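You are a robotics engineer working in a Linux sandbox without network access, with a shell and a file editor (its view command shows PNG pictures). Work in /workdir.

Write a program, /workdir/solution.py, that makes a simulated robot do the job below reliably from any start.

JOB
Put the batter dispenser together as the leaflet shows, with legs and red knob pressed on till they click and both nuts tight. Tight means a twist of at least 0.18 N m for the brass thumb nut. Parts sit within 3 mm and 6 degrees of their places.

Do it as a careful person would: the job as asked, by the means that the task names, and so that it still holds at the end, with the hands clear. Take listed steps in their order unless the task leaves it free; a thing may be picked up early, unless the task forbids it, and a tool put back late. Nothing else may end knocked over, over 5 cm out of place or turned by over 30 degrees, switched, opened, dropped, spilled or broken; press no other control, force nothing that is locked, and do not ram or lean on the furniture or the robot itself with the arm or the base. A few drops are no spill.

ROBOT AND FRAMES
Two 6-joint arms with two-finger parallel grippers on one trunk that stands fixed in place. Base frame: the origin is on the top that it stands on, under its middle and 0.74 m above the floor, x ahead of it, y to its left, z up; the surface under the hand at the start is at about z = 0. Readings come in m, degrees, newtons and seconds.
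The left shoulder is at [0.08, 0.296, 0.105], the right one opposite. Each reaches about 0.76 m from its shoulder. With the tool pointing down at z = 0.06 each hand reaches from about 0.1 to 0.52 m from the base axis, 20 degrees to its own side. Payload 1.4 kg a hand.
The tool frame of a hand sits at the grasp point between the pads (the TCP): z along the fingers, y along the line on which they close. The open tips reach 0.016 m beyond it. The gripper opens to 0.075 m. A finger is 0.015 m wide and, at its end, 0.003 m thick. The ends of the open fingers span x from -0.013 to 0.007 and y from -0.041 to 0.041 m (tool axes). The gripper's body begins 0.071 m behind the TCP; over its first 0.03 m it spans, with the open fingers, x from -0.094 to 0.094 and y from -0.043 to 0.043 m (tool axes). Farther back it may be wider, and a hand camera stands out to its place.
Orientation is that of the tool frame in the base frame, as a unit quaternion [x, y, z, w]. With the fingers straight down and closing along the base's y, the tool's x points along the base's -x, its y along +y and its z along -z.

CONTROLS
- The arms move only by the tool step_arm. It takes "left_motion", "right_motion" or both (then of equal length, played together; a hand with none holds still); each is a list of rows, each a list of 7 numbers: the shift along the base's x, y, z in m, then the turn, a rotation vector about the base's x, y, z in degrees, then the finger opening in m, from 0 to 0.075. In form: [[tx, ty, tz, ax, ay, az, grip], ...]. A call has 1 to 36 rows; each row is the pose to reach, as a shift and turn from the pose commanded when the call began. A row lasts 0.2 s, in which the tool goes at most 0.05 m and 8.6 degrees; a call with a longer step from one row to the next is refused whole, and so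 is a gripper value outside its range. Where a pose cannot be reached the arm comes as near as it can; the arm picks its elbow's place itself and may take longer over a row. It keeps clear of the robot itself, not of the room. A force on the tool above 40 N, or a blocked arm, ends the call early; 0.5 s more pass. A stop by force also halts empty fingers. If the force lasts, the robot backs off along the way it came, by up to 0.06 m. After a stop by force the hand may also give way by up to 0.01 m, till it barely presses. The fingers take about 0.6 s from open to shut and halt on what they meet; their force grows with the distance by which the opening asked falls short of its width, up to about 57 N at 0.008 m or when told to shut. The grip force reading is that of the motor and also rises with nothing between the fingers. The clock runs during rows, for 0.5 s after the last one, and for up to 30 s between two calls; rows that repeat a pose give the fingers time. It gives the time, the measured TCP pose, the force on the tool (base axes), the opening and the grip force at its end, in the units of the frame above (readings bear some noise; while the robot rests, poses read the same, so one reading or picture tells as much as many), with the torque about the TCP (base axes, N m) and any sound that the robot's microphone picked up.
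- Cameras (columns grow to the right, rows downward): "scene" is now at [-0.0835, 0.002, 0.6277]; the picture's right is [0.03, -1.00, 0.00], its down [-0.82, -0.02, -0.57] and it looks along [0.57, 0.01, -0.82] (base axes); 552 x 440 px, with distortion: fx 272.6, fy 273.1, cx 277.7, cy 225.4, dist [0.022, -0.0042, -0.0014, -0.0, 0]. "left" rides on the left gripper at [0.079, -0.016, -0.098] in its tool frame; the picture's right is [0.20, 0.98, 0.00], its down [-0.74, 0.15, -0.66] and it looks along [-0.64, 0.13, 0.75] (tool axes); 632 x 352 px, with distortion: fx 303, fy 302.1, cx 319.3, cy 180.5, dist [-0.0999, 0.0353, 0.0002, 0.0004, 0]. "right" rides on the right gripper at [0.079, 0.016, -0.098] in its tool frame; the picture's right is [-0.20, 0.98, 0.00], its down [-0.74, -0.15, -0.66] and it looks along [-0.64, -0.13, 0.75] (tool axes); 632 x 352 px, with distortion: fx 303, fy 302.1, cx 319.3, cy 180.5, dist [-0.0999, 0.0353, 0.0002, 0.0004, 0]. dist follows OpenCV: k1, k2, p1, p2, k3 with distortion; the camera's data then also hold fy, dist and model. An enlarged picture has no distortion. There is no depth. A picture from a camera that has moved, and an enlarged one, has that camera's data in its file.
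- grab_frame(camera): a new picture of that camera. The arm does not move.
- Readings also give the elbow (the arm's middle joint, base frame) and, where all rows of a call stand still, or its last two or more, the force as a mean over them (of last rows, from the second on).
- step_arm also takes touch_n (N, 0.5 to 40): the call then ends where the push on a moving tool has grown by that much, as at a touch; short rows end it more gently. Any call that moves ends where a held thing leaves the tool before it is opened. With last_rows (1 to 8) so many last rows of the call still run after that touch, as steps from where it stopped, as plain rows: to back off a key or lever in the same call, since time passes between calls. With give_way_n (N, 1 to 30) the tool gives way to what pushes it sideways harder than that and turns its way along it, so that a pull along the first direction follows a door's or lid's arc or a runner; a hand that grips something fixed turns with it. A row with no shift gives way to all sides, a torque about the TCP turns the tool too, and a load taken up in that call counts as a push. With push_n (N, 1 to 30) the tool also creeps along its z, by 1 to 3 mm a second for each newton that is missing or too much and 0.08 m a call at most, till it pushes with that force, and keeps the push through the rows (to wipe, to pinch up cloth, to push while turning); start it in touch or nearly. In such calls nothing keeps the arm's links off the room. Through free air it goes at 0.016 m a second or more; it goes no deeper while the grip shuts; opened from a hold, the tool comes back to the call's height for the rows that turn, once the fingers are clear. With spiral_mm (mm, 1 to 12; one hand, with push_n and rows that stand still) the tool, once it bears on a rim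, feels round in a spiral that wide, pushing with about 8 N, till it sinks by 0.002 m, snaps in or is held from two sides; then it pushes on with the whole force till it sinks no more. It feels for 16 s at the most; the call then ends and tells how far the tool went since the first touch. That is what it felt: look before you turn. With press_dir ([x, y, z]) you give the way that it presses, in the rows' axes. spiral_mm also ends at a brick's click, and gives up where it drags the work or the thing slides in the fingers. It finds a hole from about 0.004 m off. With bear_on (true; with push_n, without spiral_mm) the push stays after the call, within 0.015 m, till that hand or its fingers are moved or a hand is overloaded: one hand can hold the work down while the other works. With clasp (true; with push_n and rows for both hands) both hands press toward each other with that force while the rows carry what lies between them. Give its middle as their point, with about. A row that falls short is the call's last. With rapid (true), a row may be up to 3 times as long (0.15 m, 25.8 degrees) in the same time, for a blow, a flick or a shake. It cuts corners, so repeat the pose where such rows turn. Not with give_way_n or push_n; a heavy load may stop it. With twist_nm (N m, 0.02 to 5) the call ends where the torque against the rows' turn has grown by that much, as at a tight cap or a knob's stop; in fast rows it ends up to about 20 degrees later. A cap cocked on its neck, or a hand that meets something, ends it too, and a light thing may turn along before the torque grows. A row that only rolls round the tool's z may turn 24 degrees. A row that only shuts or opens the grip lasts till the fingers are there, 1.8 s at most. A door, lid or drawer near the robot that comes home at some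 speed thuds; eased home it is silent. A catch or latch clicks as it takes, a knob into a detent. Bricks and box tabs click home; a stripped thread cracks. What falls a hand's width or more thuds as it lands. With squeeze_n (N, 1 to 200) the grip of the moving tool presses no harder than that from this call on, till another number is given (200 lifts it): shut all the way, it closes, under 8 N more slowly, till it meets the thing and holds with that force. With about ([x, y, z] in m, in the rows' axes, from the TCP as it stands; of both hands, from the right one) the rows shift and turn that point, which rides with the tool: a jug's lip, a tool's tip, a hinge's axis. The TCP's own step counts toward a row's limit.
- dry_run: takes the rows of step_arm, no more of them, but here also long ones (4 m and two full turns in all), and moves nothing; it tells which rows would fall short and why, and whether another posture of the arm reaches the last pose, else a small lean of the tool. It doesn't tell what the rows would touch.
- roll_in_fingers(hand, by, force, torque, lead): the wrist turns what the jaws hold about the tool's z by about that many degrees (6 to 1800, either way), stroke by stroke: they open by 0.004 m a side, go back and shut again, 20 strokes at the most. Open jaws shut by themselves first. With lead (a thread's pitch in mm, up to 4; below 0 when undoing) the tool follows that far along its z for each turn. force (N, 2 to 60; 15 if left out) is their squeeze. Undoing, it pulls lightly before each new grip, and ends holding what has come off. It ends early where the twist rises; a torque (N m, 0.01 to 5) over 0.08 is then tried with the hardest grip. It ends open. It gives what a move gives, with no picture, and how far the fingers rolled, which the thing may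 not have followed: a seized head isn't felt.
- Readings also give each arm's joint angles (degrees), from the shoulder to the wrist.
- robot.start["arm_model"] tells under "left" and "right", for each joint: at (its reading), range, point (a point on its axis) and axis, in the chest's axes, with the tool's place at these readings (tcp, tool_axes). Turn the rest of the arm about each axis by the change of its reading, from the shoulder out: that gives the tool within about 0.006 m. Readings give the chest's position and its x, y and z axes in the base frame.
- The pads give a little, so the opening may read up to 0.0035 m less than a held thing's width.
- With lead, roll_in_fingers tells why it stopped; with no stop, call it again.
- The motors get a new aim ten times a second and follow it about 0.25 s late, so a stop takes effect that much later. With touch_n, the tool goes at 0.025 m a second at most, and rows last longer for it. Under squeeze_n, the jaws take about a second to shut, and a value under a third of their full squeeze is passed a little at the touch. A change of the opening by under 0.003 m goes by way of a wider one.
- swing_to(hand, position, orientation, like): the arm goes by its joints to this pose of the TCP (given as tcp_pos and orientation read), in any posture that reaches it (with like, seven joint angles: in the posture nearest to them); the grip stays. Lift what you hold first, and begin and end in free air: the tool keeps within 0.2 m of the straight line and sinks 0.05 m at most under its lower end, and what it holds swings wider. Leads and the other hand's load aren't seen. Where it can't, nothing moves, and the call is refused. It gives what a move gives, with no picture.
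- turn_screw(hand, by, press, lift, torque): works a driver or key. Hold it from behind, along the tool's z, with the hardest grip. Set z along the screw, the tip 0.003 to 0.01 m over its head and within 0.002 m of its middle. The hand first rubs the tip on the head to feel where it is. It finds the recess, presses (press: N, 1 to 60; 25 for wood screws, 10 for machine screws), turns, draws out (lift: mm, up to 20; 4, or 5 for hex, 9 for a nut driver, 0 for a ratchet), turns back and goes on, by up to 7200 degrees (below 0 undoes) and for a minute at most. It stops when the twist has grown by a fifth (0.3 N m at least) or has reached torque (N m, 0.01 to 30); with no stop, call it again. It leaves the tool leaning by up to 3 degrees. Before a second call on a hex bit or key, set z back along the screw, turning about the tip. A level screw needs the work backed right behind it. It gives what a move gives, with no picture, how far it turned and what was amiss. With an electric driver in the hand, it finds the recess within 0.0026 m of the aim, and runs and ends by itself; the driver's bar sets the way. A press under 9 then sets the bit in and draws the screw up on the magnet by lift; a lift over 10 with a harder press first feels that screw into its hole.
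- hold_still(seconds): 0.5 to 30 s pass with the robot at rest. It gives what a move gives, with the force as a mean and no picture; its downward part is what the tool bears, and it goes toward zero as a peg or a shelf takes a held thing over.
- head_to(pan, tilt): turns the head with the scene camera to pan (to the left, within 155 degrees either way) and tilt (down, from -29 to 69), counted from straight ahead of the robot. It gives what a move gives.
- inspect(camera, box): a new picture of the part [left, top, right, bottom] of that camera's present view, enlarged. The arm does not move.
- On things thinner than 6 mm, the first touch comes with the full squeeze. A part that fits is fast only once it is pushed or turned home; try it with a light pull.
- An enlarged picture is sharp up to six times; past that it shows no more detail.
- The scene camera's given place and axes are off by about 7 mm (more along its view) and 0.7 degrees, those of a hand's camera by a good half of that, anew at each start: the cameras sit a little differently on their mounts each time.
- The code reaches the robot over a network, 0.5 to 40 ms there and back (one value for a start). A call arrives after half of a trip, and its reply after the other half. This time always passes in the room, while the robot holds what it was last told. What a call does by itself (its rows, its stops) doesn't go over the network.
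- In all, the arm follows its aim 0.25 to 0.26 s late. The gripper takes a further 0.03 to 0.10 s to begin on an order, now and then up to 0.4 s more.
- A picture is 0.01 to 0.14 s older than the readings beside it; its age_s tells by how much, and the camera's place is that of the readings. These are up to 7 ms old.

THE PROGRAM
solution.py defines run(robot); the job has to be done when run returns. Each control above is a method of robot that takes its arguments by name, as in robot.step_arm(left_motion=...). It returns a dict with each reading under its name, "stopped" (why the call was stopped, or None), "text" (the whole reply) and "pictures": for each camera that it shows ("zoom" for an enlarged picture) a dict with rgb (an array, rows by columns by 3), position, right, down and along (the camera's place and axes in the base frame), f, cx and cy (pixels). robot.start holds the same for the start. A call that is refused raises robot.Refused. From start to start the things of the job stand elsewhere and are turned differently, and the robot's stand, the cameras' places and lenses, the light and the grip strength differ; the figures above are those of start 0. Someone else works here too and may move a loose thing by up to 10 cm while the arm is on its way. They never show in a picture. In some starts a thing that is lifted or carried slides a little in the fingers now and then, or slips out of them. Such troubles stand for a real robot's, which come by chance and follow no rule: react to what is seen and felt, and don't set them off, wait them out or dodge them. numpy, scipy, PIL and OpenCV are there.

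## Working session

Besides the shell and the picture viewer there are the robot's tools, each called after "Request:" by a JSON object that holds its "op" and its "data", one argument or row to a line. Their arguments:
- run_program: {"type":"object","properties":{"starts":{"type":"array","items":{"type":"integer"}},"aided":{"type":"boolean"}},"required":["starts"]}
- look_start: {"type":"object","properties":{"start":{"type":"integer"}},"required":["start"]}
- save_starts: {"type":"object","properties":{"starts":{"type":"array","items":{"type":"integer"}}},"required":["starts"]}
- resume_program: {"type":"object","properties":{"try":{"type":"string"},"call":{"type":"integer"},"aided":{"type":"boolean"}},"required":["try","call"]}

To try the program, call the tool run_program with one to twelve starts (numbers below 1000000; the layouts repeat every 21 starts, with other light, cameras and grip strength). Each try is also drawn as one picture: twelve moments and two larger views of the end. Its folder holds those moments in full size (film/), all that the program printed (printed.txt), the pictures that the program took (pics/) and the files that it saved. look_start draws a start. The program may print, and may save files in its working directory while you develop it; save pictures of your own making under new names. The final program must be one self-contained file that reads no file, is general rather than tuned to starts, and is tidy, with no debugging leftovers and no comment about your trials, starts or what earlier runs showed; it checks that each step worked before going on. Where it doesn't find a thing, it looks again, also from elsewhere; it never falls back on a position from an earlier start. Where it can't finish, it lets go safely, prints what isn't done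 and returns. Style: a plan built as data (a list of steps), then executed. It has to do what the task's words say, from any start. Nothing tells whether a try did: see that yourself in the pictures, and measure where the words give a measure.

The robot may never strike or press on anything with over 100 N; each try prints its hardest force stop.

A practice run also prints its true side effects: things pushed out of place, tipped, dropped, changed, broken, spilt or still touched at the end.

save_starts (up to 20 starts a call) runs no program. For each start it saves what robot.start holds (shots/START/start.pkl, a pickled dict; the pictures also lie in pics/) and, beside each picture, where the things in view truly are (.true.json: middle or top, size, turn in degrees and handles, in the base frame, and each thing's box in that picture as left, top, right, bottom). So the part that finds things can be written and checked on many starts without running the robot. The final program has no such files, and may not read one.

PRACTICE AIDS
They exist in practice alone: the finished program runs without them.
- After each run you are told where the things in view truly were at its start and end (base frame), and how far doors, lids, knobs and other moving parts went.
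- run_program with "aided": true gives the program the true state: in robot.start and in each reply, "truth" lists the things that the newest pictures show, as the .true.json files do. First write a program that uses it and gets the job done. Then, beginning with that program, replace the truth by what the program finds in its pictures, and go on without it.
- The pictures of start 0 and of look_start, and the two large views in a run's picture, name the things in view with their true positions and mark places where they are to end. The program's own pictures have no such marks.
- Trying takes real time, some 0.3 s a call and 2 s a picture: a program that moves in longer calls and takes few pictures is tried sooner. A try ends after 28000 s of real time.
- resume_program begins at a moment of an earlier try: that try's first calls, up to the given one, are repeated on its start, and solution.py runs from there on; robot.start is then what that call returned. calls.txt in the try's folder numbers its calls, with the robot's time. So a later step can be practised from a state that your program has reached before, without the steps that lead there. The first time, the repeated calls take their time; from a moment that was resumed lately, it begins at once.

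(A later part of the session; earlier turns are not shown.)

```bash
cd /workdir && cat src/30_vision.py src/40_robot.py
```

```text
# ---------------------------------------------------------------- fitting shapes to pictures

FAINT_EDGE = 0.012
Sight = namedtuple("Sight", "T score info")


def camera_pose(picture):
    u, _, vt = np.linalg.svd(np.array([picture["right"], picture["down"], picture["along"]]).T)
    return pose(picture["position"], u @ vt)


class View:
    """A picture without distortion, taken from camera pose T."""

    def __init__(self, picture, T):
        self.rgb, self.T, self.f = picture["rgb"], T, picture["f"]
        self.centre = np.array([picture["cx"], picture["cy"]])
        self.size = np.array(self.rgb.shape[1::-1])
        light = np.log(cv2.GaussianBlur(self.rgb.astype(np.float32), (0, 0), 0.9) + 25)
        r, g, b = cv2.split(cv2.GaussianBlur(light, (0, 0), 0.8))
        planes = np.dstack([light @ np.float32([0.3, 0.5, 0.2]), 1.5 * (r - b), 1.5 * (r + b - 2 * g)])
        self.gx, self.gy = cv2.Sobel(planes, -1, 1, 0, scale=1 / 8), cv2.Sobel(planes, -1, 0, 1, scale=1 / 8)
        self.field = None

    def pixel(self, P):
        """Pixel of points given in the camera's frame."""
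        return P[..., :2] / P[..., 2:] * self.f + self.centre

    def outline(self, solids, T, blockers=(), gap=5):
        """Edge points, in their own frame, that solids at pose T show in this view."""
        eye = apply(inv(T), self.T[:3, 3])
        step = max(gap * min(norm(eye - s.centre) for s in solids) / self.f, 0.4 * MM)
        e = joined([s.edges(eye, step) for s in solids if s.weight])
        P = apply(inv(self.T) @ T, e.point)
        uv = self.pixel(P)
        seen = (e.weight > 0) & (P[:, 2] > 0.02) & (uv > 3).all(1) & (uv < self.size - 4).all(1)
        lifted = e.point + 0.2 * MM * e.outward
        for s in solids:
            seen[seen] = ~s.hides(lifted[seen], eye)
        lifted = apply(T, lifted)
        for s in blockers:
            seen[seen] = ~s.hides(lifted[seen], self.T[:3, 3])
        return Edges(*(a[seen] for a in e))

    def project(self, e, T):
        """Pixels of edge points, their outward normals, and how a twist of T moves them along those."""
        C = inv(self.T) @ T
        P = apply(C, e.point)
        uv = self.pixel(P)
        t = unit(self.pixel(apply(C, e.point + 1e-4 * e.along)) - uv)
        n = np.c_[t[:, 1], -t[:, 0]]
        n[((self.pixel(apply(C, e.point + 1e-4 * e.outward)) - uv) * n).sum(1) < 0] *= -1
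        g = np.c_[n, -(n * P[:, :2]).sum(1) / P[:, 2]] * self.f / P[:, 2:] @ C[:3, :3]
        return uv, n, np.c_[g, np.cross(e.point, g)]

    def match(self, uv, n, dark, reach):
        """Offset along each normal to the likeliest edge, and how clear and sharp that edge is (0 to 1)."""
        k = np.arange(-reach - 3, reach + 3.01, 0.5)
        at = (uv[:, None] + k[:, None] * n[:, None]).astype(np.float32)
        gx, gy = (cv2.remap(g, at[..., 0], at[..., 1], cv2.INTER_LINEAR) for g in (self.gx, self.gy))
        across, along = gx * n[:, None, :1] + gy * n[:, None, 1:], gy * n[:, None, :1] - gx * n[:, None, 1:]
        a, b = (across ** 2).sum(2), (along ** 2).sum(2)
        clear = np.clip((a - 3 * b) / (a + b + FAINT_EDGE ** 2), 0, 1)
        clear[dark[:, None] * across[..., 0] < 0] *= 0.1
        m = np.sqrt(a)
        beside = np.minimum(np.roll(m, 5, 1), np.roll(m, -5, 1))
        clear *= np.clip(1.8 * (1 - beside / (m + 1e-9)), 0, 1)
        peak = (m >= np.roll(m, 1, 1)) & (m > np.roll(m, -1, 1)) & (abs(k) <= reach + 0.5)
        merit = peak * clear * m ** 0.35 * np.exp(-0.5 * (k / reach) ** 2)
        i, j = np.arange(len(uv)), merit.argmax(1)
        left, middle, right = m[i, j - 1], m[i, j], m[i, j + 1]
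        fine = np.clip(0.25 * (left - right) / (left - 2 * middle + right - 1e-9), -0.25, 0.25)
        return k[j] + fine, clear[i, j] * (merit.max(1) > 0)

    def slide(self, e, T, reach, count):
        """The best places for an outline that slides over the picture, as (merit, pose)."""
        if self.field is None:
            xx, yy, xy = (self.gx ** 2).sum(2), (self.gy ** 2).sum(2), (self.gx * self.gy).sum(2)
            total = xx + yy + (1.5 * FAINT_EDGE) ** 2
            field = np.dstack([(xx - yy) / total, 2 * xy / total, self.gx[..., 0] / total ** 0.5,
                               self.gy[..., 0] / total ** 0.5])
            self.field = cv2.GaussianBlur(field, (0, 0), 1.5)[::2, ::2]
        uv, n, _ = self.project(e, T)
        c = apply(inv(self.T) @ T, e.point.mean(0))
        r = int(reach * self.f / c[2] / 2) + 1
        field = cv2.copyMakeBorder(self.field, r, r + 1, r, r + 1, cv2.BORDER_CONSTANT)
        wanted = np.c_[n[:, 0] ** 2 - n[:, 1] ** 2, 2 * n[:, 0] * n[:, 1], n * e.dark[:, None]]
        weight = e.weight / ((n @ n.T) ** 8 @ e.weight + 0.05 * e.weight.sum()) ** 0.7
        wanted *= (weight / (1 + 0.5 * e.dark) / weight.sum())[:, None]
        merit = np.zeros((2 * r + 1, 2 * r + 1), np.float32)
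        for (u, v), w in zip(np.round(uv / 2).astype(int), wanted.astype(np.float32)):
            merit += field[v:v + 2 * r + 1, u:u + 2 * r + 1] @ w
        peaks = np.argwhere(merit >= cv2.dilate(merit, np.ones((7, 7), np.uint8)))
        for v, u in sorted(peaks, key=lambda p: -merit[p[0], p[1]])[:count]:
            to = c + np.array([u - r, v - r, 0]) * 2 * c[2] / self.f
            yield merit[v, u], self.T @ pose(R=align(c, to)) @ inv(self.T) @ T

    def refine(self, solids, T, guess, cover, blockers=(), reaches=(6, 4, 3, 2, 2), gap=5):
        """Pulls the pose T onto the picture's edges, held by the prior (guess, cover).
        All edges may lie a little too far out or in; that bias is fitted along with the pose."""
        prior = np.linalg.inv(cover)
        for reach in reaches:
            e = self.outline(solids, T, blockers, gap)
            if len(e.point) < 12:
                return Sight(guess, 0.0, np.zeros((6, 6)))
            uv, n, J = self.project(e, T)
            d, clear = self.match(uv, n, e.dark, reach)
            slop = max(1.0, 0.2 * MM * self.f / norm(apply(T, e.point.mean(0)) - self.T[:3, 3]))
            left, off = d, untwist(inv(guess) @ T)
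            for scale in (reach, reach / 2, reach / 4, reach / 4):
                w = clear * e.weight / (1 + (left / scale) ** 2) ** 2 / (4 * max(scale, 0.7) ** 2)
                share = w / (w.sum() + (0.4 * slop) ** -2)
                weighted = (J - share @ J) * w[:, None]
                info = weighted.T @ J
                x = np.linalg.solve(info + prior, weighted.T @ d - prior @ off)
                left = d - J @ x - share @ (d - J @ x)
            T = T @ twist(x)
        return Sight(T, np.average(clear * np.exp(-0.5 * ((d - J @ x) / slop) ** 2), weights=e.weight), info)

    def shrunk(self, factor):
        rgb = cv2.resize(self.rgb, None, fx=1 / factor, fy=1 / factor, interpolation=cv2.INTER_AREA)
        cx, cy = (self.centre + 0.5) / factor - 0.5
        return View({"rgb": rgb, "f": self.f / factor, "cx": cx, "cy": cy}, self.T)

    def places(self, solids, guesses, reach, blockers, count):
        """The likeliest poses up to `reach` beside the guessed ones, each with its guess."""
        found = []
        for T in guesses:
            e = self.outline(solids, T, blockers, gap=3)
            if len(e.point) >= 12:
                found += [(merit, start, T) for merit, start in self.slide(e, T, reach, count)]
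        return [place[1:] for place in sorted(found, key=lambda p: -p[0])[:count]]

    def locate(self, solids, guesses, cover, reach, blockers=(), tries=3):
        """Finds solids up to `reach` beside one of the guessed poses: first in a coarse picture,
        then in this one, where the best fit is shaken out of any false hold along its long edges."""
        def best(view, starts, *settings):
            fits = [(view.refine(solids, T, guess, cover, blockers, *settings), guess) for T, guess in starts]
            return sorted(fits, key=lambda f: -merit_of(*f, cover))

        uv = self.project(self.outline(solids, guesses[0], blockers), guesses[0])[0]
        if len(uv) < 12:
            return Sight(guesses[0], 0.0, np.zeros((6, 6)))
        coarse = self.shrunk(np.clip(round(norm(uv - uv.mean(0), axis=1).max() / 70), 1, 3))
        rough = best(coarse, coarse.places(solids, guesses, reach, blockers, tries), (5, 3, 2), 3)
        sight, guess = best(self, [(s.T, T) for s, T in rough[:2]] + [(guesses[0], guesses[0])])[0]
        shaken = best(self, [(T, guess) for T, _ in self.places(solids, [sight.T], min(reach, 0.007), blockers, 3)])
        return max([sight] + [s for s, _ in shaken], key=lambda s: merit_of(s, guess, cover))

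    def floor(self, T, height=0.0):
        """Pose T stood upright and slid along the line of sight to the given height."""
        eye, ray = self.T[:3, 3], T[:3, 3] - self.T[:3, 3]
        return pose(eye + ray * (height - eye[2]) / ray[2], rz(heading(T[:3, 0])))


def merit_of(sight, guess, cover):
    """A sight's score, less a share of its squared distance from the guess in standard deviations."""
    off = untwist(inv(guess) @ sight.T)
    return sight.score - 0.008 * off @ np.linalg.solve(cover, off)


def turned(T, angles):
    return [T @ pose(R=rz(a)) for a in angles]


def carried(cover, T):
    """A covariance given in frame T, as seen from the frame that T is given in."""
    return adjoint(T) @ cover @ adjoint(T).T


def blurred(info, cover):
    """Information that is left once noise of the given covariance is added."""
    return info @ np.linalg.inv(np.eye(6) + cover @ info)


def fuse(guess, cover, sights):
    """The pose that agrees best with a prior and with several sights."""
    terms = [Sight(guess, 1.0, np.linalg.inv(cover))] + list(sights)
    T = guess
    for _ in range(4):
        pull = sum(s.info @ untwist(inv(s.T) @ T) for s in terms)
        T = T @ twist(-np.linalg.solve(sum(s.info for s in terms), pull))
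    return T


# ---------------------------------------------------------------- the robot

OPEN = 0.075
ROW_SHIFT, ROW_TURN, ROWS_PER_CALL = 0.04, 8.0, 36


class Camera:
    """Takes enlarged pictures round a point."""

    def __init__(self, rig, name):
        self.rig, self.name = rig, name
        self.lens = rig.state["pictures"][name]
        self.size = np.array(self.lens["rgb"].shape[1::-1])

    def spot(self, point):
        """Pixel of a point in the full picture, and its depth."""
        c = apply(inv(self.pose()), point)
        depth = max(c[2], 0.01)
        ray = c[:2] / depth
        squared = min(ray @ ray, 1.5)
        k1, k2 = self.lens.get("dist", (0, 0))[:2]
        centre = np.array([self.lens["cx"], self.lens["cy"]])
        return centre + ray * (1 + k1 * squared + k2 * squared ** 2) * self.lens["f"], depth

    def look(self, point, width):
        """A view that is at least `width` wide and high at the point."""
        uv, depth = self.spot(point)
        half = self.size / 2 * np.clip(width * self.lens["f"] / depth / self.size.min(), 1 / 6, 1)
        uv = np.clip(uv, half, self.size - half)
        frame = [int(round(v)) for v in np.r_[uv - half, uv + half]]
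        picture = self.rig.call("inspect", camera=self.name, box=frame)["pictures"]["zoom"]
        self.note(camera_pose(picture))
        return View(picture, self.pose())


class Head(Camera):
    """The scene camera; `error` leads from its given pose to its true one."""

    def __init__(self, rig):
        super().__init__(rig, "scene")
        self.given, self.error, self.pan = camera_pose(self.lens), pose(), None

    def pose(self):
        return self.given @ self.error

    def note(self, given):
        self.given = given

    def turn(self, pan):
        """Turns the head and returns its whole view."""
        if pan != self.pan:
            self.rig.call("head_to", pan=float(pan), tilt=56.0)
            self.pan = pan
        return super().look(apply(self.given, UP), 9)

    def look(self, point, width):
        uv, depth = self.spot(point)
        if min(*uv, *(self.size - uv)) < min(0.4 * width * self.lens["f"] / depth, 60):
            self.turn(35 * np.sign(point[1]) * (abs(point[1]) > 0.25))
        return super().look(point, width)


class Arm(Camera):
    """An arm with its hand camera. Its true pose is that of the read joint angles plus constant
    offsets, shifted as a whole; `error` holds these nine numbers, `local` what they miss just here."""

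    def __init__(self, rig, name, side):
        super().__init__(rig, name)
        self.side, self.error, self.local = side, np.zeros(9), pose()
        self.read = self.aim = self.reading()
        self.given_mount = self.mount = inv(self.read) @ camera_pose(self.lens)
        self.opening, self.held, self.grip = OPEN, None, None
        self.records = []

    def value(self, name):
        return self.rig.state[f"{self.name}_{name}"]

    def reading(self):
        return pose(self.value("tcp_pos"), Rotation.from_quat(self.value("orientation")).as_matrix())

    def note(self, given):
        self.read = given @ inv(self.given_mount)

    def q(self):
        return joints(self.side, self.read)

    def frames(self, q, error=None):
        error = self.error if error is None else error
        shift = self.local @ pose(error[6:])
        return [shift @ T for T in chain(self.side, q + error[:6])]

    def tool(self):
        return self.frames(self.q())[3]

    def aimed(self):
        return self.frames(joints(self.side, self.aim))[3]

    def pose(self):
        return self.tool() @ self.mount

    def solve(self, T):
        """Joint readings that bring the tool truly to pose T."""
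        return joints(self.side, inv(self.local @ pose(self.error[6:])) @ T) - self.error[:6]

    def balls(self, q, opening):
        """Balls that fill the arm's links, and balls that fill the hand."""
        *links, tool = self.frames(q)
        finger = FINGER_BALLS + [0, opening / 2, 0, 0]
        hand = np.vstack([finger, finger * [1, -1, 1, 1], HAND_BALLS, CAMERA_BALLS * [1, self.side, 1, 1]])
        placed = [np.c_[apply(T, b[:, :3]), b[:, 3]] for T, b in zip(links + [tool], LINK_BALLS + (hand,))]
        return np.vstack(placed[:3]), placed[3]

    def blockers(self, camera):
        """What of this arm may hide things from a camera."""
        links, hand = self.balls(self.q(), self.opening)
        body = hand[2 * len(FINGER_BALLS):]
        rough = [Balls(links[:len(LINK_BALLS[0])])] if camera is self else [Balls(links), Balls(body)]
        return rough + moved(fingers(self.value("gripper_width")) + [PALM], self.tool())

    def learn(self, sight, T):
        """Refits the error to all sights so far; this one is of something known to stand at T."""
        self.records.append((self.q(), inv(self.pose()) @ sight.T, T, sight.info))
        spread = np.r_[2, 2, 2, 4, 4, 4, 0.015, 0.015, 0.015]

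        def misfit(error):
            return np.array([untwist(inv(T) @ self.frames(q, error)[3] @ self.mount @ seen)
                             for q, seen, T, _ in self.records])

        weights = np.array([blurred(info, doubt(0.5, 0.15)) for *_, info in self.records])
        for _ in range(3):
            off = misfit(self.error)
            J = np.dstack([(misfit(self.error + d) - off) * 1e3 for d in np.diag(spread * 1e-3)])
            w = weights / (1 + np.einsum("ni,nij,nj->n", off, weights, off) / 30)[:, None, None] ** 0.5
            normal = np.einsum("nia,nij,njb->ab", J, w, J) + np.eye(9)
            pull = np.einsum("nia,nij,nj->a", J, w, off) + self.error / spread
            self.error = self.error - np.linalg.solve(normal, pull) * spread

    def send(self, poses, openings=None, **options):
        """Plays poses, given as the arm reads them, as rows; returns why it stopped, or None."""
        openings = [self.opening] * len(poses) if openings is None else openings
        for first in range(0, len(poses), ROWS_PER_CALL):
            part = list(zip(poses, openings))[first:first + ROWS_PER_CALL]
            rows = [[*map(float, between(self.aim, T)), float(opening)] for T, opening in part]
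            reply = self.rig.call("step_arm", **{self.name + "_motion": rows}, **options)
            self.read, (self.aim, self.opening) = self.reading(), part[-1]
            short = [key for key in reply if key.startswith(self.name + " hand")]
            if reply["stopped"] or short:
                self.aim = self.read
                return reply["stopped"] or short[0]
        return None

    def follow(self, qs, speed=1.0, **options):
        """Goes through joint readings that lie close together, easing in and out."""
        qs = np.array([joints(self.side, self.aim), *qs])
        if np.isnan(qs).any():
            raise Setback(f"the {self.name} arm can't reach there")
        poses = [chain(self.side, q)[3] for q in qs]
        steps = np.array([between(A, B) for A, B in zip(poses, poses[1:])])
        lengths = np.max([norm(steps[:, :3], axis=1) / ROW_SHIFT, norm(steps[:, 3:], axis=1) / ROW_TURN,
                          abs(np.diff(qs, axis=0)).max(1) / 12], axis=0)
        way = np.r_[0, np.cumsum(lengths + 1e-9)]
        count = int(way[-1] / speed) + 3
        pace = np.minimum(np.minimum(np.arange(1, count + 1), np.arange(count, 0, -1)) / 2.5, 1)
        marks = np.cumsum(pace) / pace.sum() * way[-1]
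        rows = np.array([np.interp(marks, way, column) for column in qs.T]).T
        return self.send([chain(self.side, q)[3] for q in rows], **options)

    def glide(self, T, speed=0.4, **options):
        """Moves the tool along a straight line to its true pose T."""
        return self.follow([self.solve(P) for P in line(self.aimed(), T, 0.01, 3)], speed, **options)

    def shift(self, T, speed=0.25, **options):
        """Like glide, but keeps the offset by which the soft arm now stands beside its aim."""
        return self.glide(shifted(self.aimed(), between(self.tool(), T)), speed, **options)

    def settle(self, T, within=0.5 * MM):
        """Corrects the aim until the tool has come to rest at T."""
        for _ in range(5):
            off = between(self.tool(), T)
            if norm(off[:3]) < within and norm(off[3:]) < 0.5:
                break
            self.send([shifted(self.aim, 0.9 * off)] * 3)

    def jaws(self, opening, **options):
        self.send([self.aim] * 2, [opening] * 2, **options)

    def rest(self, seconds=0.5):
        self.rig.call("hold_still", seconds=seconds)
        self.read = self.reading()


class Rig:
    """The robot and its latest readings."""

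    def __init__(self, robot):
        self.robot, self.state, self.heard = robot, dict(robot.start), ""
        self.head = Head(self)
        self.arms = [Arm(self, "left", 1), Arm(self, "right", -1)]

    def call(self, control, **arguments):
        reply = getattr(self.robot, control)(**arguments)
        self.state.update(reply)
        self.heard += str(reply.get("heard", ""))
        return reply

    def clicked(self):
        return "snap" in self.heard or "click" in self.heard

    def other(self, arm):
        return self.arms[arm is self.arms[0]]
```

```bash
cd /workdir && cat src/50_table.py src/60_grasps.py
```

```text
# ---------------------------------------------------------------- the table and the ways over it

JOINT_WEIGHT = np.array([1, 1, 0.8, 0.5, 0.4, 0.25])
PARKED = np.array([15, -48, 108, 15, 0, 0])
RIDES_ON = {"leg": "block", "plunger": "block", "funnel": "rest"}


class Thing:
    """Something at pose T; it is not `sure` while it has been missed there and not yet found again."""

    def __init__(self, kind, T, fitted=False):
        self.kind, self.T, self.fitted, self.sure = kind, T, fitted, True

    def solids(self):
        return moved(SHAPES[self.kind], self.T)


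@lru_cache(None)
def skin(kind):
    """Points about a centimetre apart on the surface of a part."""
    points = np.vstack([s.edges(np.array([1, 0, 0.5]), 0.01)[0] for s in SHAPES[kind]])
    return points[np.unique(np.round(points / 0.01), axis=0, return_index=True)[1]]


def gaps(balls, solids, far=0.06):
    """Distance, up to `far`, from each ball to the nearest of the solids."""
    flat = balls.reshape(-1, 4)
    gap = np.full(len(flat), far)
    for s in solids:
        near = ((flat[:, :3] - s.centre) ** 2).sum(1) < (s.radius + flat[:, 3] + gap.clip(0)) ** 2
        if near.any():
            gap[near] = np.minimum(gap[near], s.distance(flat[near, :3]) - flat[near, 3])
    return gap.reshape(balls.shape[:-1])


def above_table(balls):
    return balls[..., 2] - balls[..., 3]


class Table:
    """What is known to be on the table, and moves that keep clear of it."""

    def __init__(self, rig):
        self.rig, self.things = rig, []
        self.random = np.random.default_rng(0)

    def all(self, kind, fitted=None):
        return [t for t in self.things if t.kind == kind and fitted in (None, t.fitted)]

    def solids(self, without=()):
        for arm in self.rig.arms:
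            if arm.held:
                arm.held.T = arm.tool() @ arm.grip
        return [s for t in self.things if t not in without for s in t.solids()]

    def blockers(self, camera, without=()):
        without = [*without, *(t for t in self.things if not t.sure)]
        return self.solids(without) + FEET + [s for arm in self.rig.arms for s in arm.blockers(camera)]

    def group(self, thing):
        """A thing that stands on the table, followed by those that it carries."""
        held = [arm.held for arm in self.rig.arms]

        def carrier(t):
            under = self.all("base" if t.fitted else RIDES_ON.get(t.kind))
            rides = under and t not in held and lean(t.T) < 20 \
                and (t.fitted or abs(apply(inv(under[0].T), t.T[:3, 3])[1]) < 0.01 and t.T[2, 3] < 0.02)
            return under[0] if rides else t

        foot = carrier(thing)
        return [foot] + [t for t in self.things if carrier(t) is foot and t is not foot]

    def miss(self, thing):
        for t in self.group(thing):
            t.sure = False
        return Setback(f"the {thing.kind} is not where it was")

    def clearance(self, arm, qs, opening, without=(), close=(), other=None):
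        """Room that an arm and its load have at each of the joint readings, and the room between
        its fingers and the table or the `close` solids, which they are meant to come near."""
        links, hand = map(np.array, zip(*(arm.balls(q, opening) for q in qs)))
        count = 2 * len(FINGER_BALLS) if close else 0
        if arm.held and arm.held not in without:
            load = np.array([apply(arm.frames(q)[3] @ arm.grip, skin(arm.held.kind)) for q in qs])
            hand = np.concatenate([hand, np.dstack([load, np.full(load.shape[:2], 2 * MM)])], axis=1)
        partner = self.rig.other(arm)
        things = self.solids([*without, arm.held, partner.held if other is not None else None]) + [MAST, WALL]
        things += [Balls(b) for b in partner.balls(partner.q() if other is None else other, partner.opening)]
        upper = links[:, None, :len(LINK_BALLS[0])]
        own = norm(hand[:, :, None, :3] - upper[..., :3], axis=3) - hand[:, :, None, 3] - upper[..., 3]
        body = np.concatenate([links[:, 2:], hand[:, count:]], axis=1)
        room = np.min([gaps(hand[:, :count + 1], things).min(1), gaps(body, things + list(close)).min(1),
                       above_table(body).min(1), 2 * gaps(hand, FEET).min(1), 3 * own.min((1, 2))], axis=0)
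        tips = hand[:, :count + 1]
        return room, np.minimum(gaps(tips, close), above_table(tips)).min(1)

    def escape(self, arm, q):
        """Joint readings along the best short way from q into the open, on which nothing comes closer."""
        T, shares = arm.frames(q)[3], np.linspace(0, 1, 17)
        ways = [[arm.solve(P @ pose(-0.16 * k * UP * back)) for k in shares for P in [raised(T, 0.16 * k * up)]]
                for up, back in ((1, 0), (0.7, 0.5), (0, 1))]
        ways += [q + np.outer(45 * shares, [0, *way, 0, 0]) for way in ((-1, 0, 0), (-1, 0.5, 0), (0, -1, 0))]
        best = (-1, [q])
        for qs in map(np.array, ways):
            qs = qs[np.minimum.accumulate([*map(slack, qs)]) >= min(3, slack(q) - 1)]
            room = self.clearance(arm, qs, arm.opening)[0]
            value = np.where(np.minimum.accumulate(room) > min(room[0] - 2 * MM, 0.02), room.clip(None, 0.052), -1)
            value -= 0.0003 * np.arange(len(qs))
            if value.max() > best[0]:
                best = (value.max(), qs[:value.argmax() + 1])
        return best[1]

    def route(self, arm, goal):
        """Joint readings along a clear way to the goal, which keeps its distance between its ends."""
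        first, last = self.escape(arm, arm.q()), self.escape(arm, goal)[::-1]
        ends = np.array([first[-1], last[0]])
        tips = np.array([chain(arm.side, q)[3][:3, 3] for q in ends])
        given = self.clearance(arm, ends, arm.opening)[0] - 3 * MM
        least = min(3, slack(ends[0]) - 1, slack(ends[1]) - 1)

        def free(qs, margin):
            away = norm(np.array([chain(arm.side, q)[3][:3, 3] for q in qs])[:, None] - tips, axis=2)
            need = np.minimum(margin, (given + 4 * margin * away).min(1))
            return (self.clearance(arm, qs, arm.opening)[0] >= need) & (np.array([*map(slack, qs)]) >= least)

        def leg(a, b):
            return np.linspace(a, b, int(norm((b - a) * JOINT_WEIGHT) / 2.5) + 3)[1:]

        lifts = [end + k * np.array([0, *way, 0, 0]) for end in ends for k in (10, 25)
                 for way in ((-1, 0, 0), (0, -1, 0), (-1, 0.5, 0), (-1, 1, -1))]
        for margin, count in ((0.045, 20), (0.03, 40), (0.015, 60)):
            mix = self.random.uniform(-0.3, 1.3, (count, 1)).clip(0, 1)
            scatter = self.random.normal([0, -18, -5, -10, 0, 0], [12, 15, 15, 18, 15, 15], (count, 6))
            nodes = np.vstack([lifts, ends[0] + mix * (ends[1] - ends[0]) + scatter])
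            nodes = np.vstack([ends, nodes[free(nodes, margin)]])
            cost, checked = norm((nodes[:, None] - nodes) * JOINT_WEIGHT, axis=2) + 5, set()
            for _ in range(4 * count):
                before, way = dijkstra(cost, indices=0, return_predecessors=True)[1], [1]
                while way[0] > 0:
                    way.insert(0, before[way[0]])
                if way[0] < 0:
                    break
                for i, j in zip(way, way[1:]):
                    if (i, j) not in checked and not free(leg(nodes[i], nodes[j]), margin).all():
                        cost[i, j] = cost[j, i] = np.inf
                        break
                    checked.add((i, j))
                else:
                    return np.vstack([first, *(leg(nodes[i], nodes[j]) for i, j in zip(way, way[1:])), last])
        raise Setback(f"no clear way for the {arm.name} arm")

    def go(self, arm, goal):
        if slack(goal) < 0:
            raise Setback(f"out of the {arm.name} arm's reach")
        if abs(goal - arm.q()).max() > 2.5:
            stopped = arm.follow(self.route(arm, goal), 0.7 if arm.held else 1.0)
            arm.local, arm.aim = pose(), arm.read
            if stopped:
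                raise Setback(f"the {arm.name} arm was stopped on its way: {stopped}")

    def reach(self, arm, T):
        """Takes the tool to a pose elsewhere, where the arm's present local correction doesn't apply."""
        self.go(arm, arm.solve(arm.local @ T))

    def park(self, arm):
        self.go(arm, parked(arm))


def parked(arm):
    return PARKED * [arm.side, 1, 1, 1, 1, 1.0]


# ---------------------------------------------------------------- choosing grasps

Handling = namedtuple("Handling", "grasps turns width opening lift")
Site = namedtuple("Site", "T lift")
Hold = namedtuple("Hold", "merit arm grasp turns")
ROUND = range(0, 360, 10)
TILTS = (-24, -12, 0, 12, 20, 28, 34, 40, 45, 49, 54, 60, 68)
BACK_OFF = pose([0, 0, -0.045])


def side_grasps(height, pad, offsets=(0,)):
    """Tool poses, in a part's frame, that take it from both sides."""
    return [tool_pose(np.array([x, 0, height]) * MM, 0, tilt, np.array(pad) * MM) for x in offsets for tilt in TILTS]


def wall_grasps(radius, height, pad, angles):
    """Tool poses that pinch a round wall."""
    return [tool_pose(rz(a) @ [radius * MM, 0, height * MM], a + way, tilt, np.array(pad) * MM)
            for a in angles for way in (90, -90) for tilt in TILTS]


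HANDLING = {
    "cup": Handling(side_grasps(24, (0, 0, 6)), ROUND, 0.054, OPEN, 0.015),
    "leg": Handling(side_grasps(62, (-3, 0, 2)), ROUND, 0.012, 0.024, 0.03),
    "ring": Handling(wall_grasps(57.5, 9.3, (2, 0, 10.5), (28, 45, 62, 118, 133, 148, 163, 178, 232, 247, 262,
                                                          277, 292, 307)), (0,), 0.009, 0.026, 0.02),
    "funnel": Handling(wall_grasps(51.4, 108, (0, 0, 5), (20, 35, 50, 62, 118, 130, 145, 160, 180, 200, 215, 230,
                                                         242, 298, 310, 325, 340)), (0,), 0.002, 0.022, 0.09),
    "plunger": Handling(side_grasps(127, (-1, 0, 4)), ROUND, 0.010, 0.024, 0.035),
    "bar": Handling(side_grasps(9, (2, 0, 10.5), (-25, 0, 25)), (0, 180), 0.020, 0.040, 0.015),
    "nut": Handling(side_grasps(10.3, (1.5, 0, 10)), ROUND, 0.026, 0.044, 0.015),
    "knob": Handling(side_grasps(13, (0, 0, 8)), ROUND, 0.030, 0.048, 0.015),
}


def tilt_of(grasp):
    return np.degrees(np.arctan2(-grasp[2, 0], -grasp[2, 2]))


def rate(table, arm, thing, site, grasps, turns):
    """Merit of each grasp of a thing at a site, for each turn about its axis; below 0 it can't be done."""
    merit, cells, qs = np.full((len(grasps), len(turns)), -1.0), [], []
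    for i, grasp in enumerate(grasps):
        for j, turn in enumerate(turns):
            at = site.T @ pose(R=rz(turn)) @ grasp
            if slack(arm.solve(at)) > 3:
                way = [arm.solve(P) for P in (at, at @ BACK_OFF, raised(at, site.lift))]
                if min(map(slack, way)) > 3:
                    cells.append((i, j))
                    qs += way
    if cells:
        close = [t for t in table.things if t is not thing and (t.fitted or t.kind in ("block", "rest"))]
        solids = [s for t in close for s in t.solids()] + moved(SHAPES[thing.kind], site.T)
        room, fine = table.clearance(arm, qs, HANDLING[thing.kind].opening, close + [thing], solids,
                                     parked(table.rig.other(arm)))
        room, fine, spare = (np.reshape(v, (-1, 3)).min(1) for v in (room, fine, [*map(slack, qs)]))
        worst = np.min([(room - 3 * MM) / (12 * MM), (fine - 0.3 * MM) / MM, (spare - 3) / 8], axis=0)
        tilt = np.array([tilt_of(grasps[i]) for i, _ in cells])
        bonus = spare.clip(0, 40) / 400 + 3 * room.clip(0, 0.04) + (70 - abs(tilt - 10)) / 200
        merit[tuple(np.transpose(cells))] = np.where(worst > 0, worst.clip(0, 1) * (0.7 + bonus), -1)
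    return merit


def best_hold(table, thing, sites, arms):
    """The arm and grasp that serve best at all the sites, with the turn to take at each."""
    grasps, turns = HANDLING[thing.kind][:2]
    best = Hold(0, None, None, None)
    for arm in arms:
        left, merits = np.arange(len(grasps)), []
        for site in sites:
            merits.append(np.full((len(grasps), len(turns)), -1.0))
            merits[-1][left] = rate(table, arm, thing, site, [grasps[i] for i in left], turns)
            left = left[merits[-1][left].max(1) > 0]
        each = np.max(merits, axis=2)
        total = 0.8 * each.min(0) + 0.2 * each.mean(0)
        i = total.argmax()
        if each[:, i].min() > 0 and total[i] > best.merit:
            best = Hold(total[i], arm, grasps[i], [turns[m[i].argmax()] for m in merits])
    return best
```

```bash
cd /workdir && cat src/70_survey.py src/75_calibrate.py src/78_measure.py
```

```text
# ---------------------------------------------------------------- finding things

# Colours as bounds on brightness, red over green and green over blue (logarithms, less the table's).
COLOURS = {
    "red": ((-9, 0.4, -9), (9, 9, 9)),
    "brass": ((-9, -0.05, 0.3), (9, 0.35, 9)),
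    "teal": ((-9, -9, -9), (9, -0.4, 9)),
    "grey": ((-0.65, -0.3, -0.5), (9, -0.075, -0.1)),
    "dark": ((-9, -0.3, -9), (-0.6, 0.2, 0.25)),
}
# How a thing shows from above: a band of colour round a short line, at some height (millimetres).
Mark = namedtuple("Mark", "colour height line inner outer turns width")
MARKS = {
    "base": Mark("grey", 10, 0, 0, 85, ROUND, 250),
    "block": Mark("red", 27, 0, 0, 9, ROUND, 360),
    "rest": Mark("teal", 25, 0, 0, 40, (0,), 260),
    "ring": Mark("dark", 8, 0, 52, 63, ROUND, 200),
    "cup": Mark("grey", 20, 0, 0, 28, (0,), 100),
    "bar": Mark("dark", 7, 62, 0, 10, (-7, 0, 7), 190),
    "nut": Mark("brass", 9, 0, 0, 12, (0,), 70),
    "knob": Mark("red", 14, 0, 0, 14, (0,), 70),
}
CELL = 2.5 * MM
GRID = np.stack(np.meshgrid(np.arange(-0.04, 0.72, CELL), np.arange(-0.8, 0.8, CELL), indexing="ij"), axis=2)
LEGS_IN_BLOCK = [pose([x * MM, 0, 10 * MM]) for x in BLOCK_HOLES[:3]]
PLUNGER_IN_BLOCK = pose([BLOCK_HOLES[3] * MM, 0, 4 * MM])
COUNT = {"leg": 3, "nut": 2}
ON_TABLE = doubt((15, 15, 5), (0.5, 0.5, 8))
SEARCH_POINTS = [(0.15, 0.5), (0.4, 0.6), (0.55, 0.35), (0.3, 0.3), (0.55, 0.08), (0.3, 0.05), (0.15, 0.12)]
SEEN = 0.36


def from_above(view, height):
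    """The view's colours on the level grid at a height; NaN where the view doesn't reach."""
    c = apply(inv(view.T), np.dstack([GRID, np.full(GRID.shape[:2], height)]))
    uv = np.where(c[..., 2:] > 0.02, view.pixel(c), -9).astype(np.float32)
    r, g, b = cv2.split(np.log(view.rgb.astype(np.float32) + 8))
    return cv2.remap(np.dstack([(r + g + b) / 3, r - g, g - b]), uv[..., 0], uv[..., 1], cv2.INTER_LINEAR,
                     borderValue=(np.nan,) * 3)


def likeness(view, mark):
    """How much each cell of the grid looks like the middle of a mark, and at which turn."""
    colours = from_above(view, mark.height * MM)
    middle = (abs(GRID[..., 0] - 0.3) < 0.25) & (abs(GRID[..., 1]) < 0.35) & ~np.isnan(colours[..., 0])
    colours -= np.median(colours[middle], axis=0)
    low, high = COLOURS[mark.colour]
    mask = ((colours > low) & (colours < high)).all(2).astype(np.float32)
    ticks = np.arange(-50, 51) * CELL / MM
    turns, maps = range(0, 180, 10) if mark.line else (0,), []
    for turn in turns:
        x, y = np.moveaxis(np.stack(np.meshgrid(ticks, ticks, indexing="ij"), axis=2) @ rz(turn)[:2, :2], 2, 0)
        d = np.hypot((abs(x) - mark.line).clip(0), y)
        out = np.maximum(d - mark.outer, mark.inner - d)
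        band, flank = out <= 0, (out > 5 + mark.outer / 6) & (out < 18 + mark.outer / 6)
        maps.append(cv2.filter2D(mask, -1, band / band.sum() - flank / flank.sum()))
    return np.max(maps, axis=0), np.array(turns)[np.argmax(maps, axis=0)]


def hidden(point, eye, blockers):
    return any(s.hides(np.array([point]), eye)[0] for s in blockers)


class Survey:
    """Keeps the table's list of things up to date."""

    def __init__(self, table):
        self.table, self.head = table, table.rig.head

    def missing(self, kinds):
        return [kind for kind in kinds if sum(t.sure for t in self.table.all(kind)) < COUNT.get(kind, 1)]

    def glance(self):
        self.sweep(self.head, self.head.turn(0))

    def update(self, wanted):
        """Looks over the table, and with the hands' cameras too while some of the wanted things are missing."""
        table = self.table
        for arm in table.rig.arms:
            table.park(arm)
        for pan in (0, 35, -35):
            self.sweep(self.head, self.head.turn(pan))
            if not self.missing([*MARKS, *wanted]):
                return
        for arm in table.rig.arms:
            for x, y in SEARCH_POINTS:
                point = np.array([x, y * arm.side, 0.02])
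                if arm.records and self.missing(wanted):
                    found = (q for q in viewpoints(arm, point, (0, 30, -30), distances=(0.45, 0.36))
                             if has_view(table, arm, q, point))
                    table.go(arm, next(found, arm.q()))
                    self.sweep(arm, arm.look(point, 9))
            table.park(arm)

    def sweep(self, camera, view):
        """Notes which things have left their places in this view, and looks for those that are missing."""
        table = self.table
        for kind, mark in MARKS.items():
            standing = [t for t in table.all(kind, False) if t.sure and all(t is not a.held for a in table.rig.arms)]
            if not standing and not self.missing([kind]):
                continue
            like, turns = likeness(view, mark)
            for thing in standing if camera is self.head else ():
                self.confirm(view, thing, like)
            blockers = table.blockers(camera)
            peaks = np.argwhere((like >= cv2.dilate(like, np.ones((13, 13), np.uint8))) & (like > 0.22))
            spots = [(np.r_[GRID[i, j], mark.height * MM], turns[i, j])
                     for i, j in sorted(peaks, key=lambda p: -like[p[0], p[1]])[:40]]
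            for point, turn in [s for s in spots if not hidden(s[0], view.T[:3, 3], blockers)][:6]:
                if self.missing([kind]) and all(norm(t.T[:2, 3] - point[:2]) > 0.02 for t in table.all(kind) if t.sure):
                    self.examine(camera, kind, point, turn)

    def confirm(self, view, thing, like):
        """Notes that a loose thing has gone if its mark is plainly missing from its place."""
        table = self.table
        group = table.group(thing)
        if thing.kind == "block" and not any(t.kind == "plunger" for t in group):
            return
        point = (thing.T @ PLUNGER_IN_BLOCK if thing.kind == "block" else thing.T)[:3, 3] + 0.02 * UP
        uv = view.pixel(apply(inv(view.T), point))
        blockers = table.blockers(self.head, group)
        sides = [point + MARKS[thing.kind].outer * MM * rz(a)[0] for a in (0, 90, 180, 270)]
        if (uv < 10).any() or (uv > view.size - 10).any() or any(hidden(p, view.T[:3, 3], blockers) for p in sides):
            return
        near = norm(GRID - point[:2], axis=2) < (0.06 if thing.kind == "rest" else 0.012)
        if near.any() and like[near].max() < 0.2:
            table.miss(thing)

    def examine(self, camera, kind, point, turn):
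        """Takes a close look at a spot and lists the thing if it is there."""
        table, mark = self.table, MARKS[kind]
        view = camera.look(point, mark.width * MM)
        gone = sorted((t for t in table.all(kind) if not t.sure), key=lambda t: norm(t.T[:3, 3] - point))
        group = table.group(gone[0]) if gone else [Thing(kind, pose(), kind == "base")]
        thing, origin = group[0], pose([-BLOCK_HOLES[3] * MM * (kind == "block"), 0, 0])
        solids = [s.moved(inv(thing.T)) for t in group if t.kind != "funnel" or t.fitted for s in t.solids()]
        if kind == "block" and not gone:
            solids += moved(SHAPES["plunger"], PLUNGER_IN_BLOCK)
        elif kind == "rest" and not table.all("funnel", True):
            solids += SHAPES["funnel"][:1]
        guesses = turned(pose(point * [1, 1, 0], rz(turn)), mark.turns)
        reach = 0.012 + mark.outer * MM * (1 if kind == "rest" else 0.15)
        sight = view.locate(moved(solids, origin), guesses, ON_TABLE, reach, table.blockers(camera), tries=5)
        if sight.score < SEEN:
            return
        move = view.floor(sight.T) @ origin @ inv(thing.T)
        for t in group:
            t.T, t.sure = move @ t.T, True
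        if not gone:
            table.things.append(thing)
        if kind == "base" and not gone:
            self.level_head(view, sight, thing.T)
        elif kind == "block" and not gone:
            table.things += [Thing("plunger", thing.T @ PLUNGER_IN_BLOCK)]
            table.things += [Thing("leg", thing.T @ T) for T in LEGS_IN_BLOCK]
            self.find_leaflet()
        elif kind == "rest" and (len(group) > 1 or not table.all("funnel")):
            self.find_funnel(camera, thing)

    def level_head(self, view, sight, T):
        """Corrects the scene camera's pose so that the base stands level on the table."""
        cover = carried(doubt((5, 5, 7), 0.5), inv(sight.T) @ view.T)
        free = doubt((100, 100, 0.3), (0.05, 0.05, 10))
        gain = cover @ np.linalg.inv(cover + free + np.linalg.inv(sight.info) * 4)
        step = sight.T @ twist(gain @ untwist(inv(sight.T) @ T)) @ inv(sight.T)
        self.head.error = inv(self.head.given) @ step @ view.T
        self.table.all("base")[0].T = pose((step @ sight.T)[:3, 3] * [1, 1, 0], T[:3, :3])

    def find_funnel(self, camera, rest):
        """Finds which way the funnel is turned on its rest."""
        table = self.table
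        table.things = [t for t in table.things if t.kind != "funnel"]
        view = camera.look(rest.T[:3, 3] + 0.09 * UP, 0.3)
        cover = doubt(5, (1, 1, 8))
        sight = view.locate(SHAPES["funnel"], turned(rest.T, ROUND), cover, 0.006, table.blockers(camera), tries=6)
        rest.sure = sight.score > SEEN
        if rest.sure:
            table.things.append(Thing("funnel", pose(rest.T[:3, 3], rz(heading(sight.T[:3, 0])))))

    def find_leaflet(self):
        """The leaflet stands somewhere behind the block, facing the robot."""
        table = self.table
        behind = table.all("block")[0].T[:3, 3] + [0.18, 0.07, 0]
        view = self.head.look(behind + 0.1 * UP, 0.8)
        guesses = [pose(behind + [0, y, 0], rz(-90 + turn)) for y in (-0.1, 0, 0.1) for turn in (-5, 0, 5)]
        sight = view.locate(SHAPES["leaflet"], guesses, doubt((60, 60, 5), (0.5, 0.5, 5)), 0.07, tries=6)
        if sight.score > SEEN:
            table.things = [t for t in table.things if t.kind != "leaflet"] + [Thing("leaflet", view.floor(sight.T))]


# ---------------------------------------------------------------- getting ready

def rise(arm, top=0.235):
    """Lifts the hand straight up from where it stands, leaning it outward as far as the wrist needs."""
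    T, qs, tilt = arm.tool(), [], 0
    out = rz(heading(T[:3, 3] - shoulder(arm.side)))
    for z in np.arange(T[2, 3], top, 0.008):
        for tilt in np.arange(tilt, 60, 0.5):
            q = arm.solve(pose([T[0, 3], T[1, 3], z], out @ ry(-tilt) @ out.T @ T[:3, :3]))
            if slack(q) > min(4, slack(arm.q()) - 0.1):
                qs.append(q)
                break
    if qs:
        arm.follow(qs, 0.5)


def viewpoints(arm, point, swings, rolls=(0,), distances=(0.23, 0.28, 0.34, 0.42)):
    """Joint readings from which the hand camera looks past the fingertips at a point."""
    out, ray = heading(point - shoulder(arm.side)), unit([-0.45, 0.1 * arm.side, 0.89])
    for roll, swing, tilt, distance in product(rolls, swings, (8, 20, 32, 44), distances):
        R = tool_pose(point, out + swing, tilt)[:3, :3] @ Rotation.from_rotvec(roll * ray, degrees=True).as_matrix()
        q = arm.solve(pose(point - R @ (arm.mount[:3, 3] + distance * ray), R))
        if slack(q) > 8:
            yield q


def has_view(table, arm, q, point, others=(None,)):
    """Whether an arm is in the clear at q and sees a point, wherever the other arm is."""
    other = table.rig.other(arm)
    blockers, eye = table.solids([other.held]) + FEET + other.blockers(arm), (arm.frames(q)[3] @ arm.mount)[:3, 3]
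    return not hidden(point + 0.02 * unit(eye - point), eye, blockers) \
        and all(table.clearance(arm, [q], OPEN, other=other)[0][0] > 0.05 for other in others)


def unlike(found, count):
    """Some of the joint readings, as unlike each other as can be."""
    chosen = found[:1]
    while len(chosen) < min(count, len(found)):
        chosen.append(max(found, key=lambda q: norm(q - np.array(chosen), axis=1).min()))
    return chosen[:1] + sorted(chosen[1:], key=lambda q: q[4])


def find_fingers(arm):
    """Finds how the camera sits on the hand from where it sees the fingers."""
    given, sights = inv(arm.given_mount), []
    cover = doubt(2.5, 0.25, arm.given_mount[:3, 3])
    for opening in (0.03, OPEN):
        arm.jaws(opening)
        view = arm.look(apply(arm.tool(), [0, 0, -0.006]), 0.06)
        view.T = pose()
        sights.append(view.locate(fingers(arm.value("gripper_width")), [given], cover, 0.009))
    found = min(s.score for s in sights) > 0.4
    if found:
        arm.mount = inv(fuse(given, cover, sights))
    return found


def calibrate(table, arm):
    """Learns an arm's error from views of the base."""
    base = table.all("base")[0]
    middle, mounted = apply(base.T, [0, 0.01, 0.01]), False
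    arm.records, arm.error, over = [], np.zeros(9), middle + 0.02 * UP
    found = [q for q in viewpoints(arm, over, (0, 20, -20, 40, -40), distances=(0.23, 0.28, 0.34))
             if has_view(table, arm, q, over)]
    for q in unlike(found, 7):
        table.go(arm, q)
        mounted = mounted or find_fingers(arm)
        view = arm.look(middle, 0.3 if len(arm.records) < 2 else 0.22)
        wide = 1 / (1 + len(arm.records))
        cover = carried(doubt(3 + 20 * wide, 0.5 + 4 * wide), inv(base.T) @ view.T)
        rolls = (0, -4, 4) if wide > 0.4 else (0,)
        guesses = [view.T @ pose(R=rz(roll)) @ inv(view.T) @ base.T for roll in rolls]
        sight = view.locate(SHAPES["base"], guesses, cover, 0.01 + 0.06 * wide, table.blockers(arm, [base]), 5)
        if sight.score > 0.45:
            arm.learn(sight, base.T)
    table.park(arm)
    view = table.rig.head.look(middle, 0.25)
    sight = view.locate(SHAPES["base"], [base.T], ON_TABLE, 0.012, table.blockers(table.rig.head, [base]))
    if sight.score < SEEN or norm(between(base.T, view.floor(sight.T)) / [2 * MM, 2 * MM, 1, 1, 1, 1.5]) > 1:
        arm.records = []
        raise table.miss(base)
    if not mounted or len(arm.records) < 3:
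        arm.records = []
        raise Setback(f"the {arm.name} hand's camera doesn't find its fingers and the base")


# ---------------------------------------------------------------- measuring at close range

FAINT = 0.3
Look = namedtuple("Look", "camera view blur")


def post_watcher(table, arm, point, poses):
    """Sends the other arm to where its camera sees a point from the side while this one works there."""
    watcher, others = table.rig.other(arm), [arm.solve(T) for T in poses]
    across = np.cross(unit(point - arm.pose()[:3, 3]), UP)

    def worth(q):
        ray = point - (watcher.frames(q)[3] @ watcher.mount)[:3, 3]
        return abs(unit(ray) @ unit(across)) - norm(ray) - abs(unit(ray)[2] + 0.5)

    found = sorted(viewpoints(watcher, point, range(-90, 91, 15), (0, 35, -35, 70, -70)), key=worth, reverse=True)
    for q in found[:60]:
        if has_view(table, watcher, q, point, others):
            table.go(watcher, q)
            return [watcher]
    return []


def anchored(table, cameras, anchors, point, width):
    """Views whose poses are corrected by where they show the anchors, with the doubt left in each."""
    solids, looks = [s for t in anchors for s in t.solids()], []
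    for camera in cameras:
        view, fixed = camera.look(point, width), camera is table.rig.head
        cover = doubt(2, 0.25, view.T[:3, 3]) if fixed else doubt(3, 0.7, view.T[:3, 3])
        cover = cover + doubt(0.7, (0.3, 0.3, 1), anchors[0].T[:3, 3])
        sight = view.locate(solids, [pose()], cover, 0.015, table.blockers(camera, anchors))
        if sight.score > SEEN:
            view.T = inv(sight.T) @ view.T
            if not fixed:
                camera.local = inv(sight.T) @ camera.local
            blur = np.linalg.inv(np.linalg.inv(cover) + sight.info) + doubt(0.4 if fixed else 0.25, 0.15, point)
            looks.append(Look(camera, view, blur))
    if not looks:
        raise table.miss(anchors[0])
    return looks


def triangulate(table, thing, looks, cover, holder=None):
    """Finds a thing in several views. The holder's own view tells how it sits in the fingers, the
    others also where the hand is. Returns both corrections, and the best score among the views."""
    T, x, best = thing.T, np.zeros(12), 0
    stray = next((look.blur for look in looks if look.camera is holder), doubt(3, 0.7, T[:3, 3]))
    cover = block_diag(carried(stray, inv(T)) * bool(holder), cover)
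    for camera, view, blur in looks:
        H = np.c_[np.eye(6) * (camera is not holder), np.eye(6)]
        guess = T @ twist(H @ x)
        spread = H @ cover @ H.T + (doubt(0.25, 0.2) if camera is holder else carried(blur, inv(T)))
        guesses = turned(guess, (0, -3, 3) if thing.kind in ("ring", "funnel") else (0,))
        sight = view.locate(SHAPES[thing.kind], guesses, 2 * spread + doubt(0.5, 0.3), 0.015,
                            table.blockers(camera, [thing]))
        if merit_of(sight, guess, 2 * spread + doubt(0.5, 0.3)) > FAINT:
            gain = cover @ H.T @ blurred(sight.info, spread)
            x, cover = x + gain @ untwist(inv(guess) @ sight.T), cover - gain @ H @ cover
            best = max(best, sight.score)
    return twist(x[:6]), twist(x[6:]), best


def measure(table, arm, looks):
    """Finds where the held part is against the anchors."""
    part = arm.held
    part.T = T = arm.tool() @ arm.grip
    play = carried(doubt((2.5, 0.8, 2.5), (0.7, 3.5, 0.7)), inv(arm.grip)) + doubt(0, (0, 0, 1.5))
    stray, slid, score = triangulate(table, part, looks, play, arm)
    arm.local, arm.grip = T @ stray @ inv(T) @ arm.local, arm.grip @ slid
    part.T = arm.tool() @ arm.grip
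    return score > 0


def find_standing(table, thing, looks):
    """Where a thing that stands free is against the anchors, or None if it is not seen."""
    _, off, score = triangulate(table, thing, looks, doubt(1.5, 1.5))
    return thing.T @ off if score else None
```

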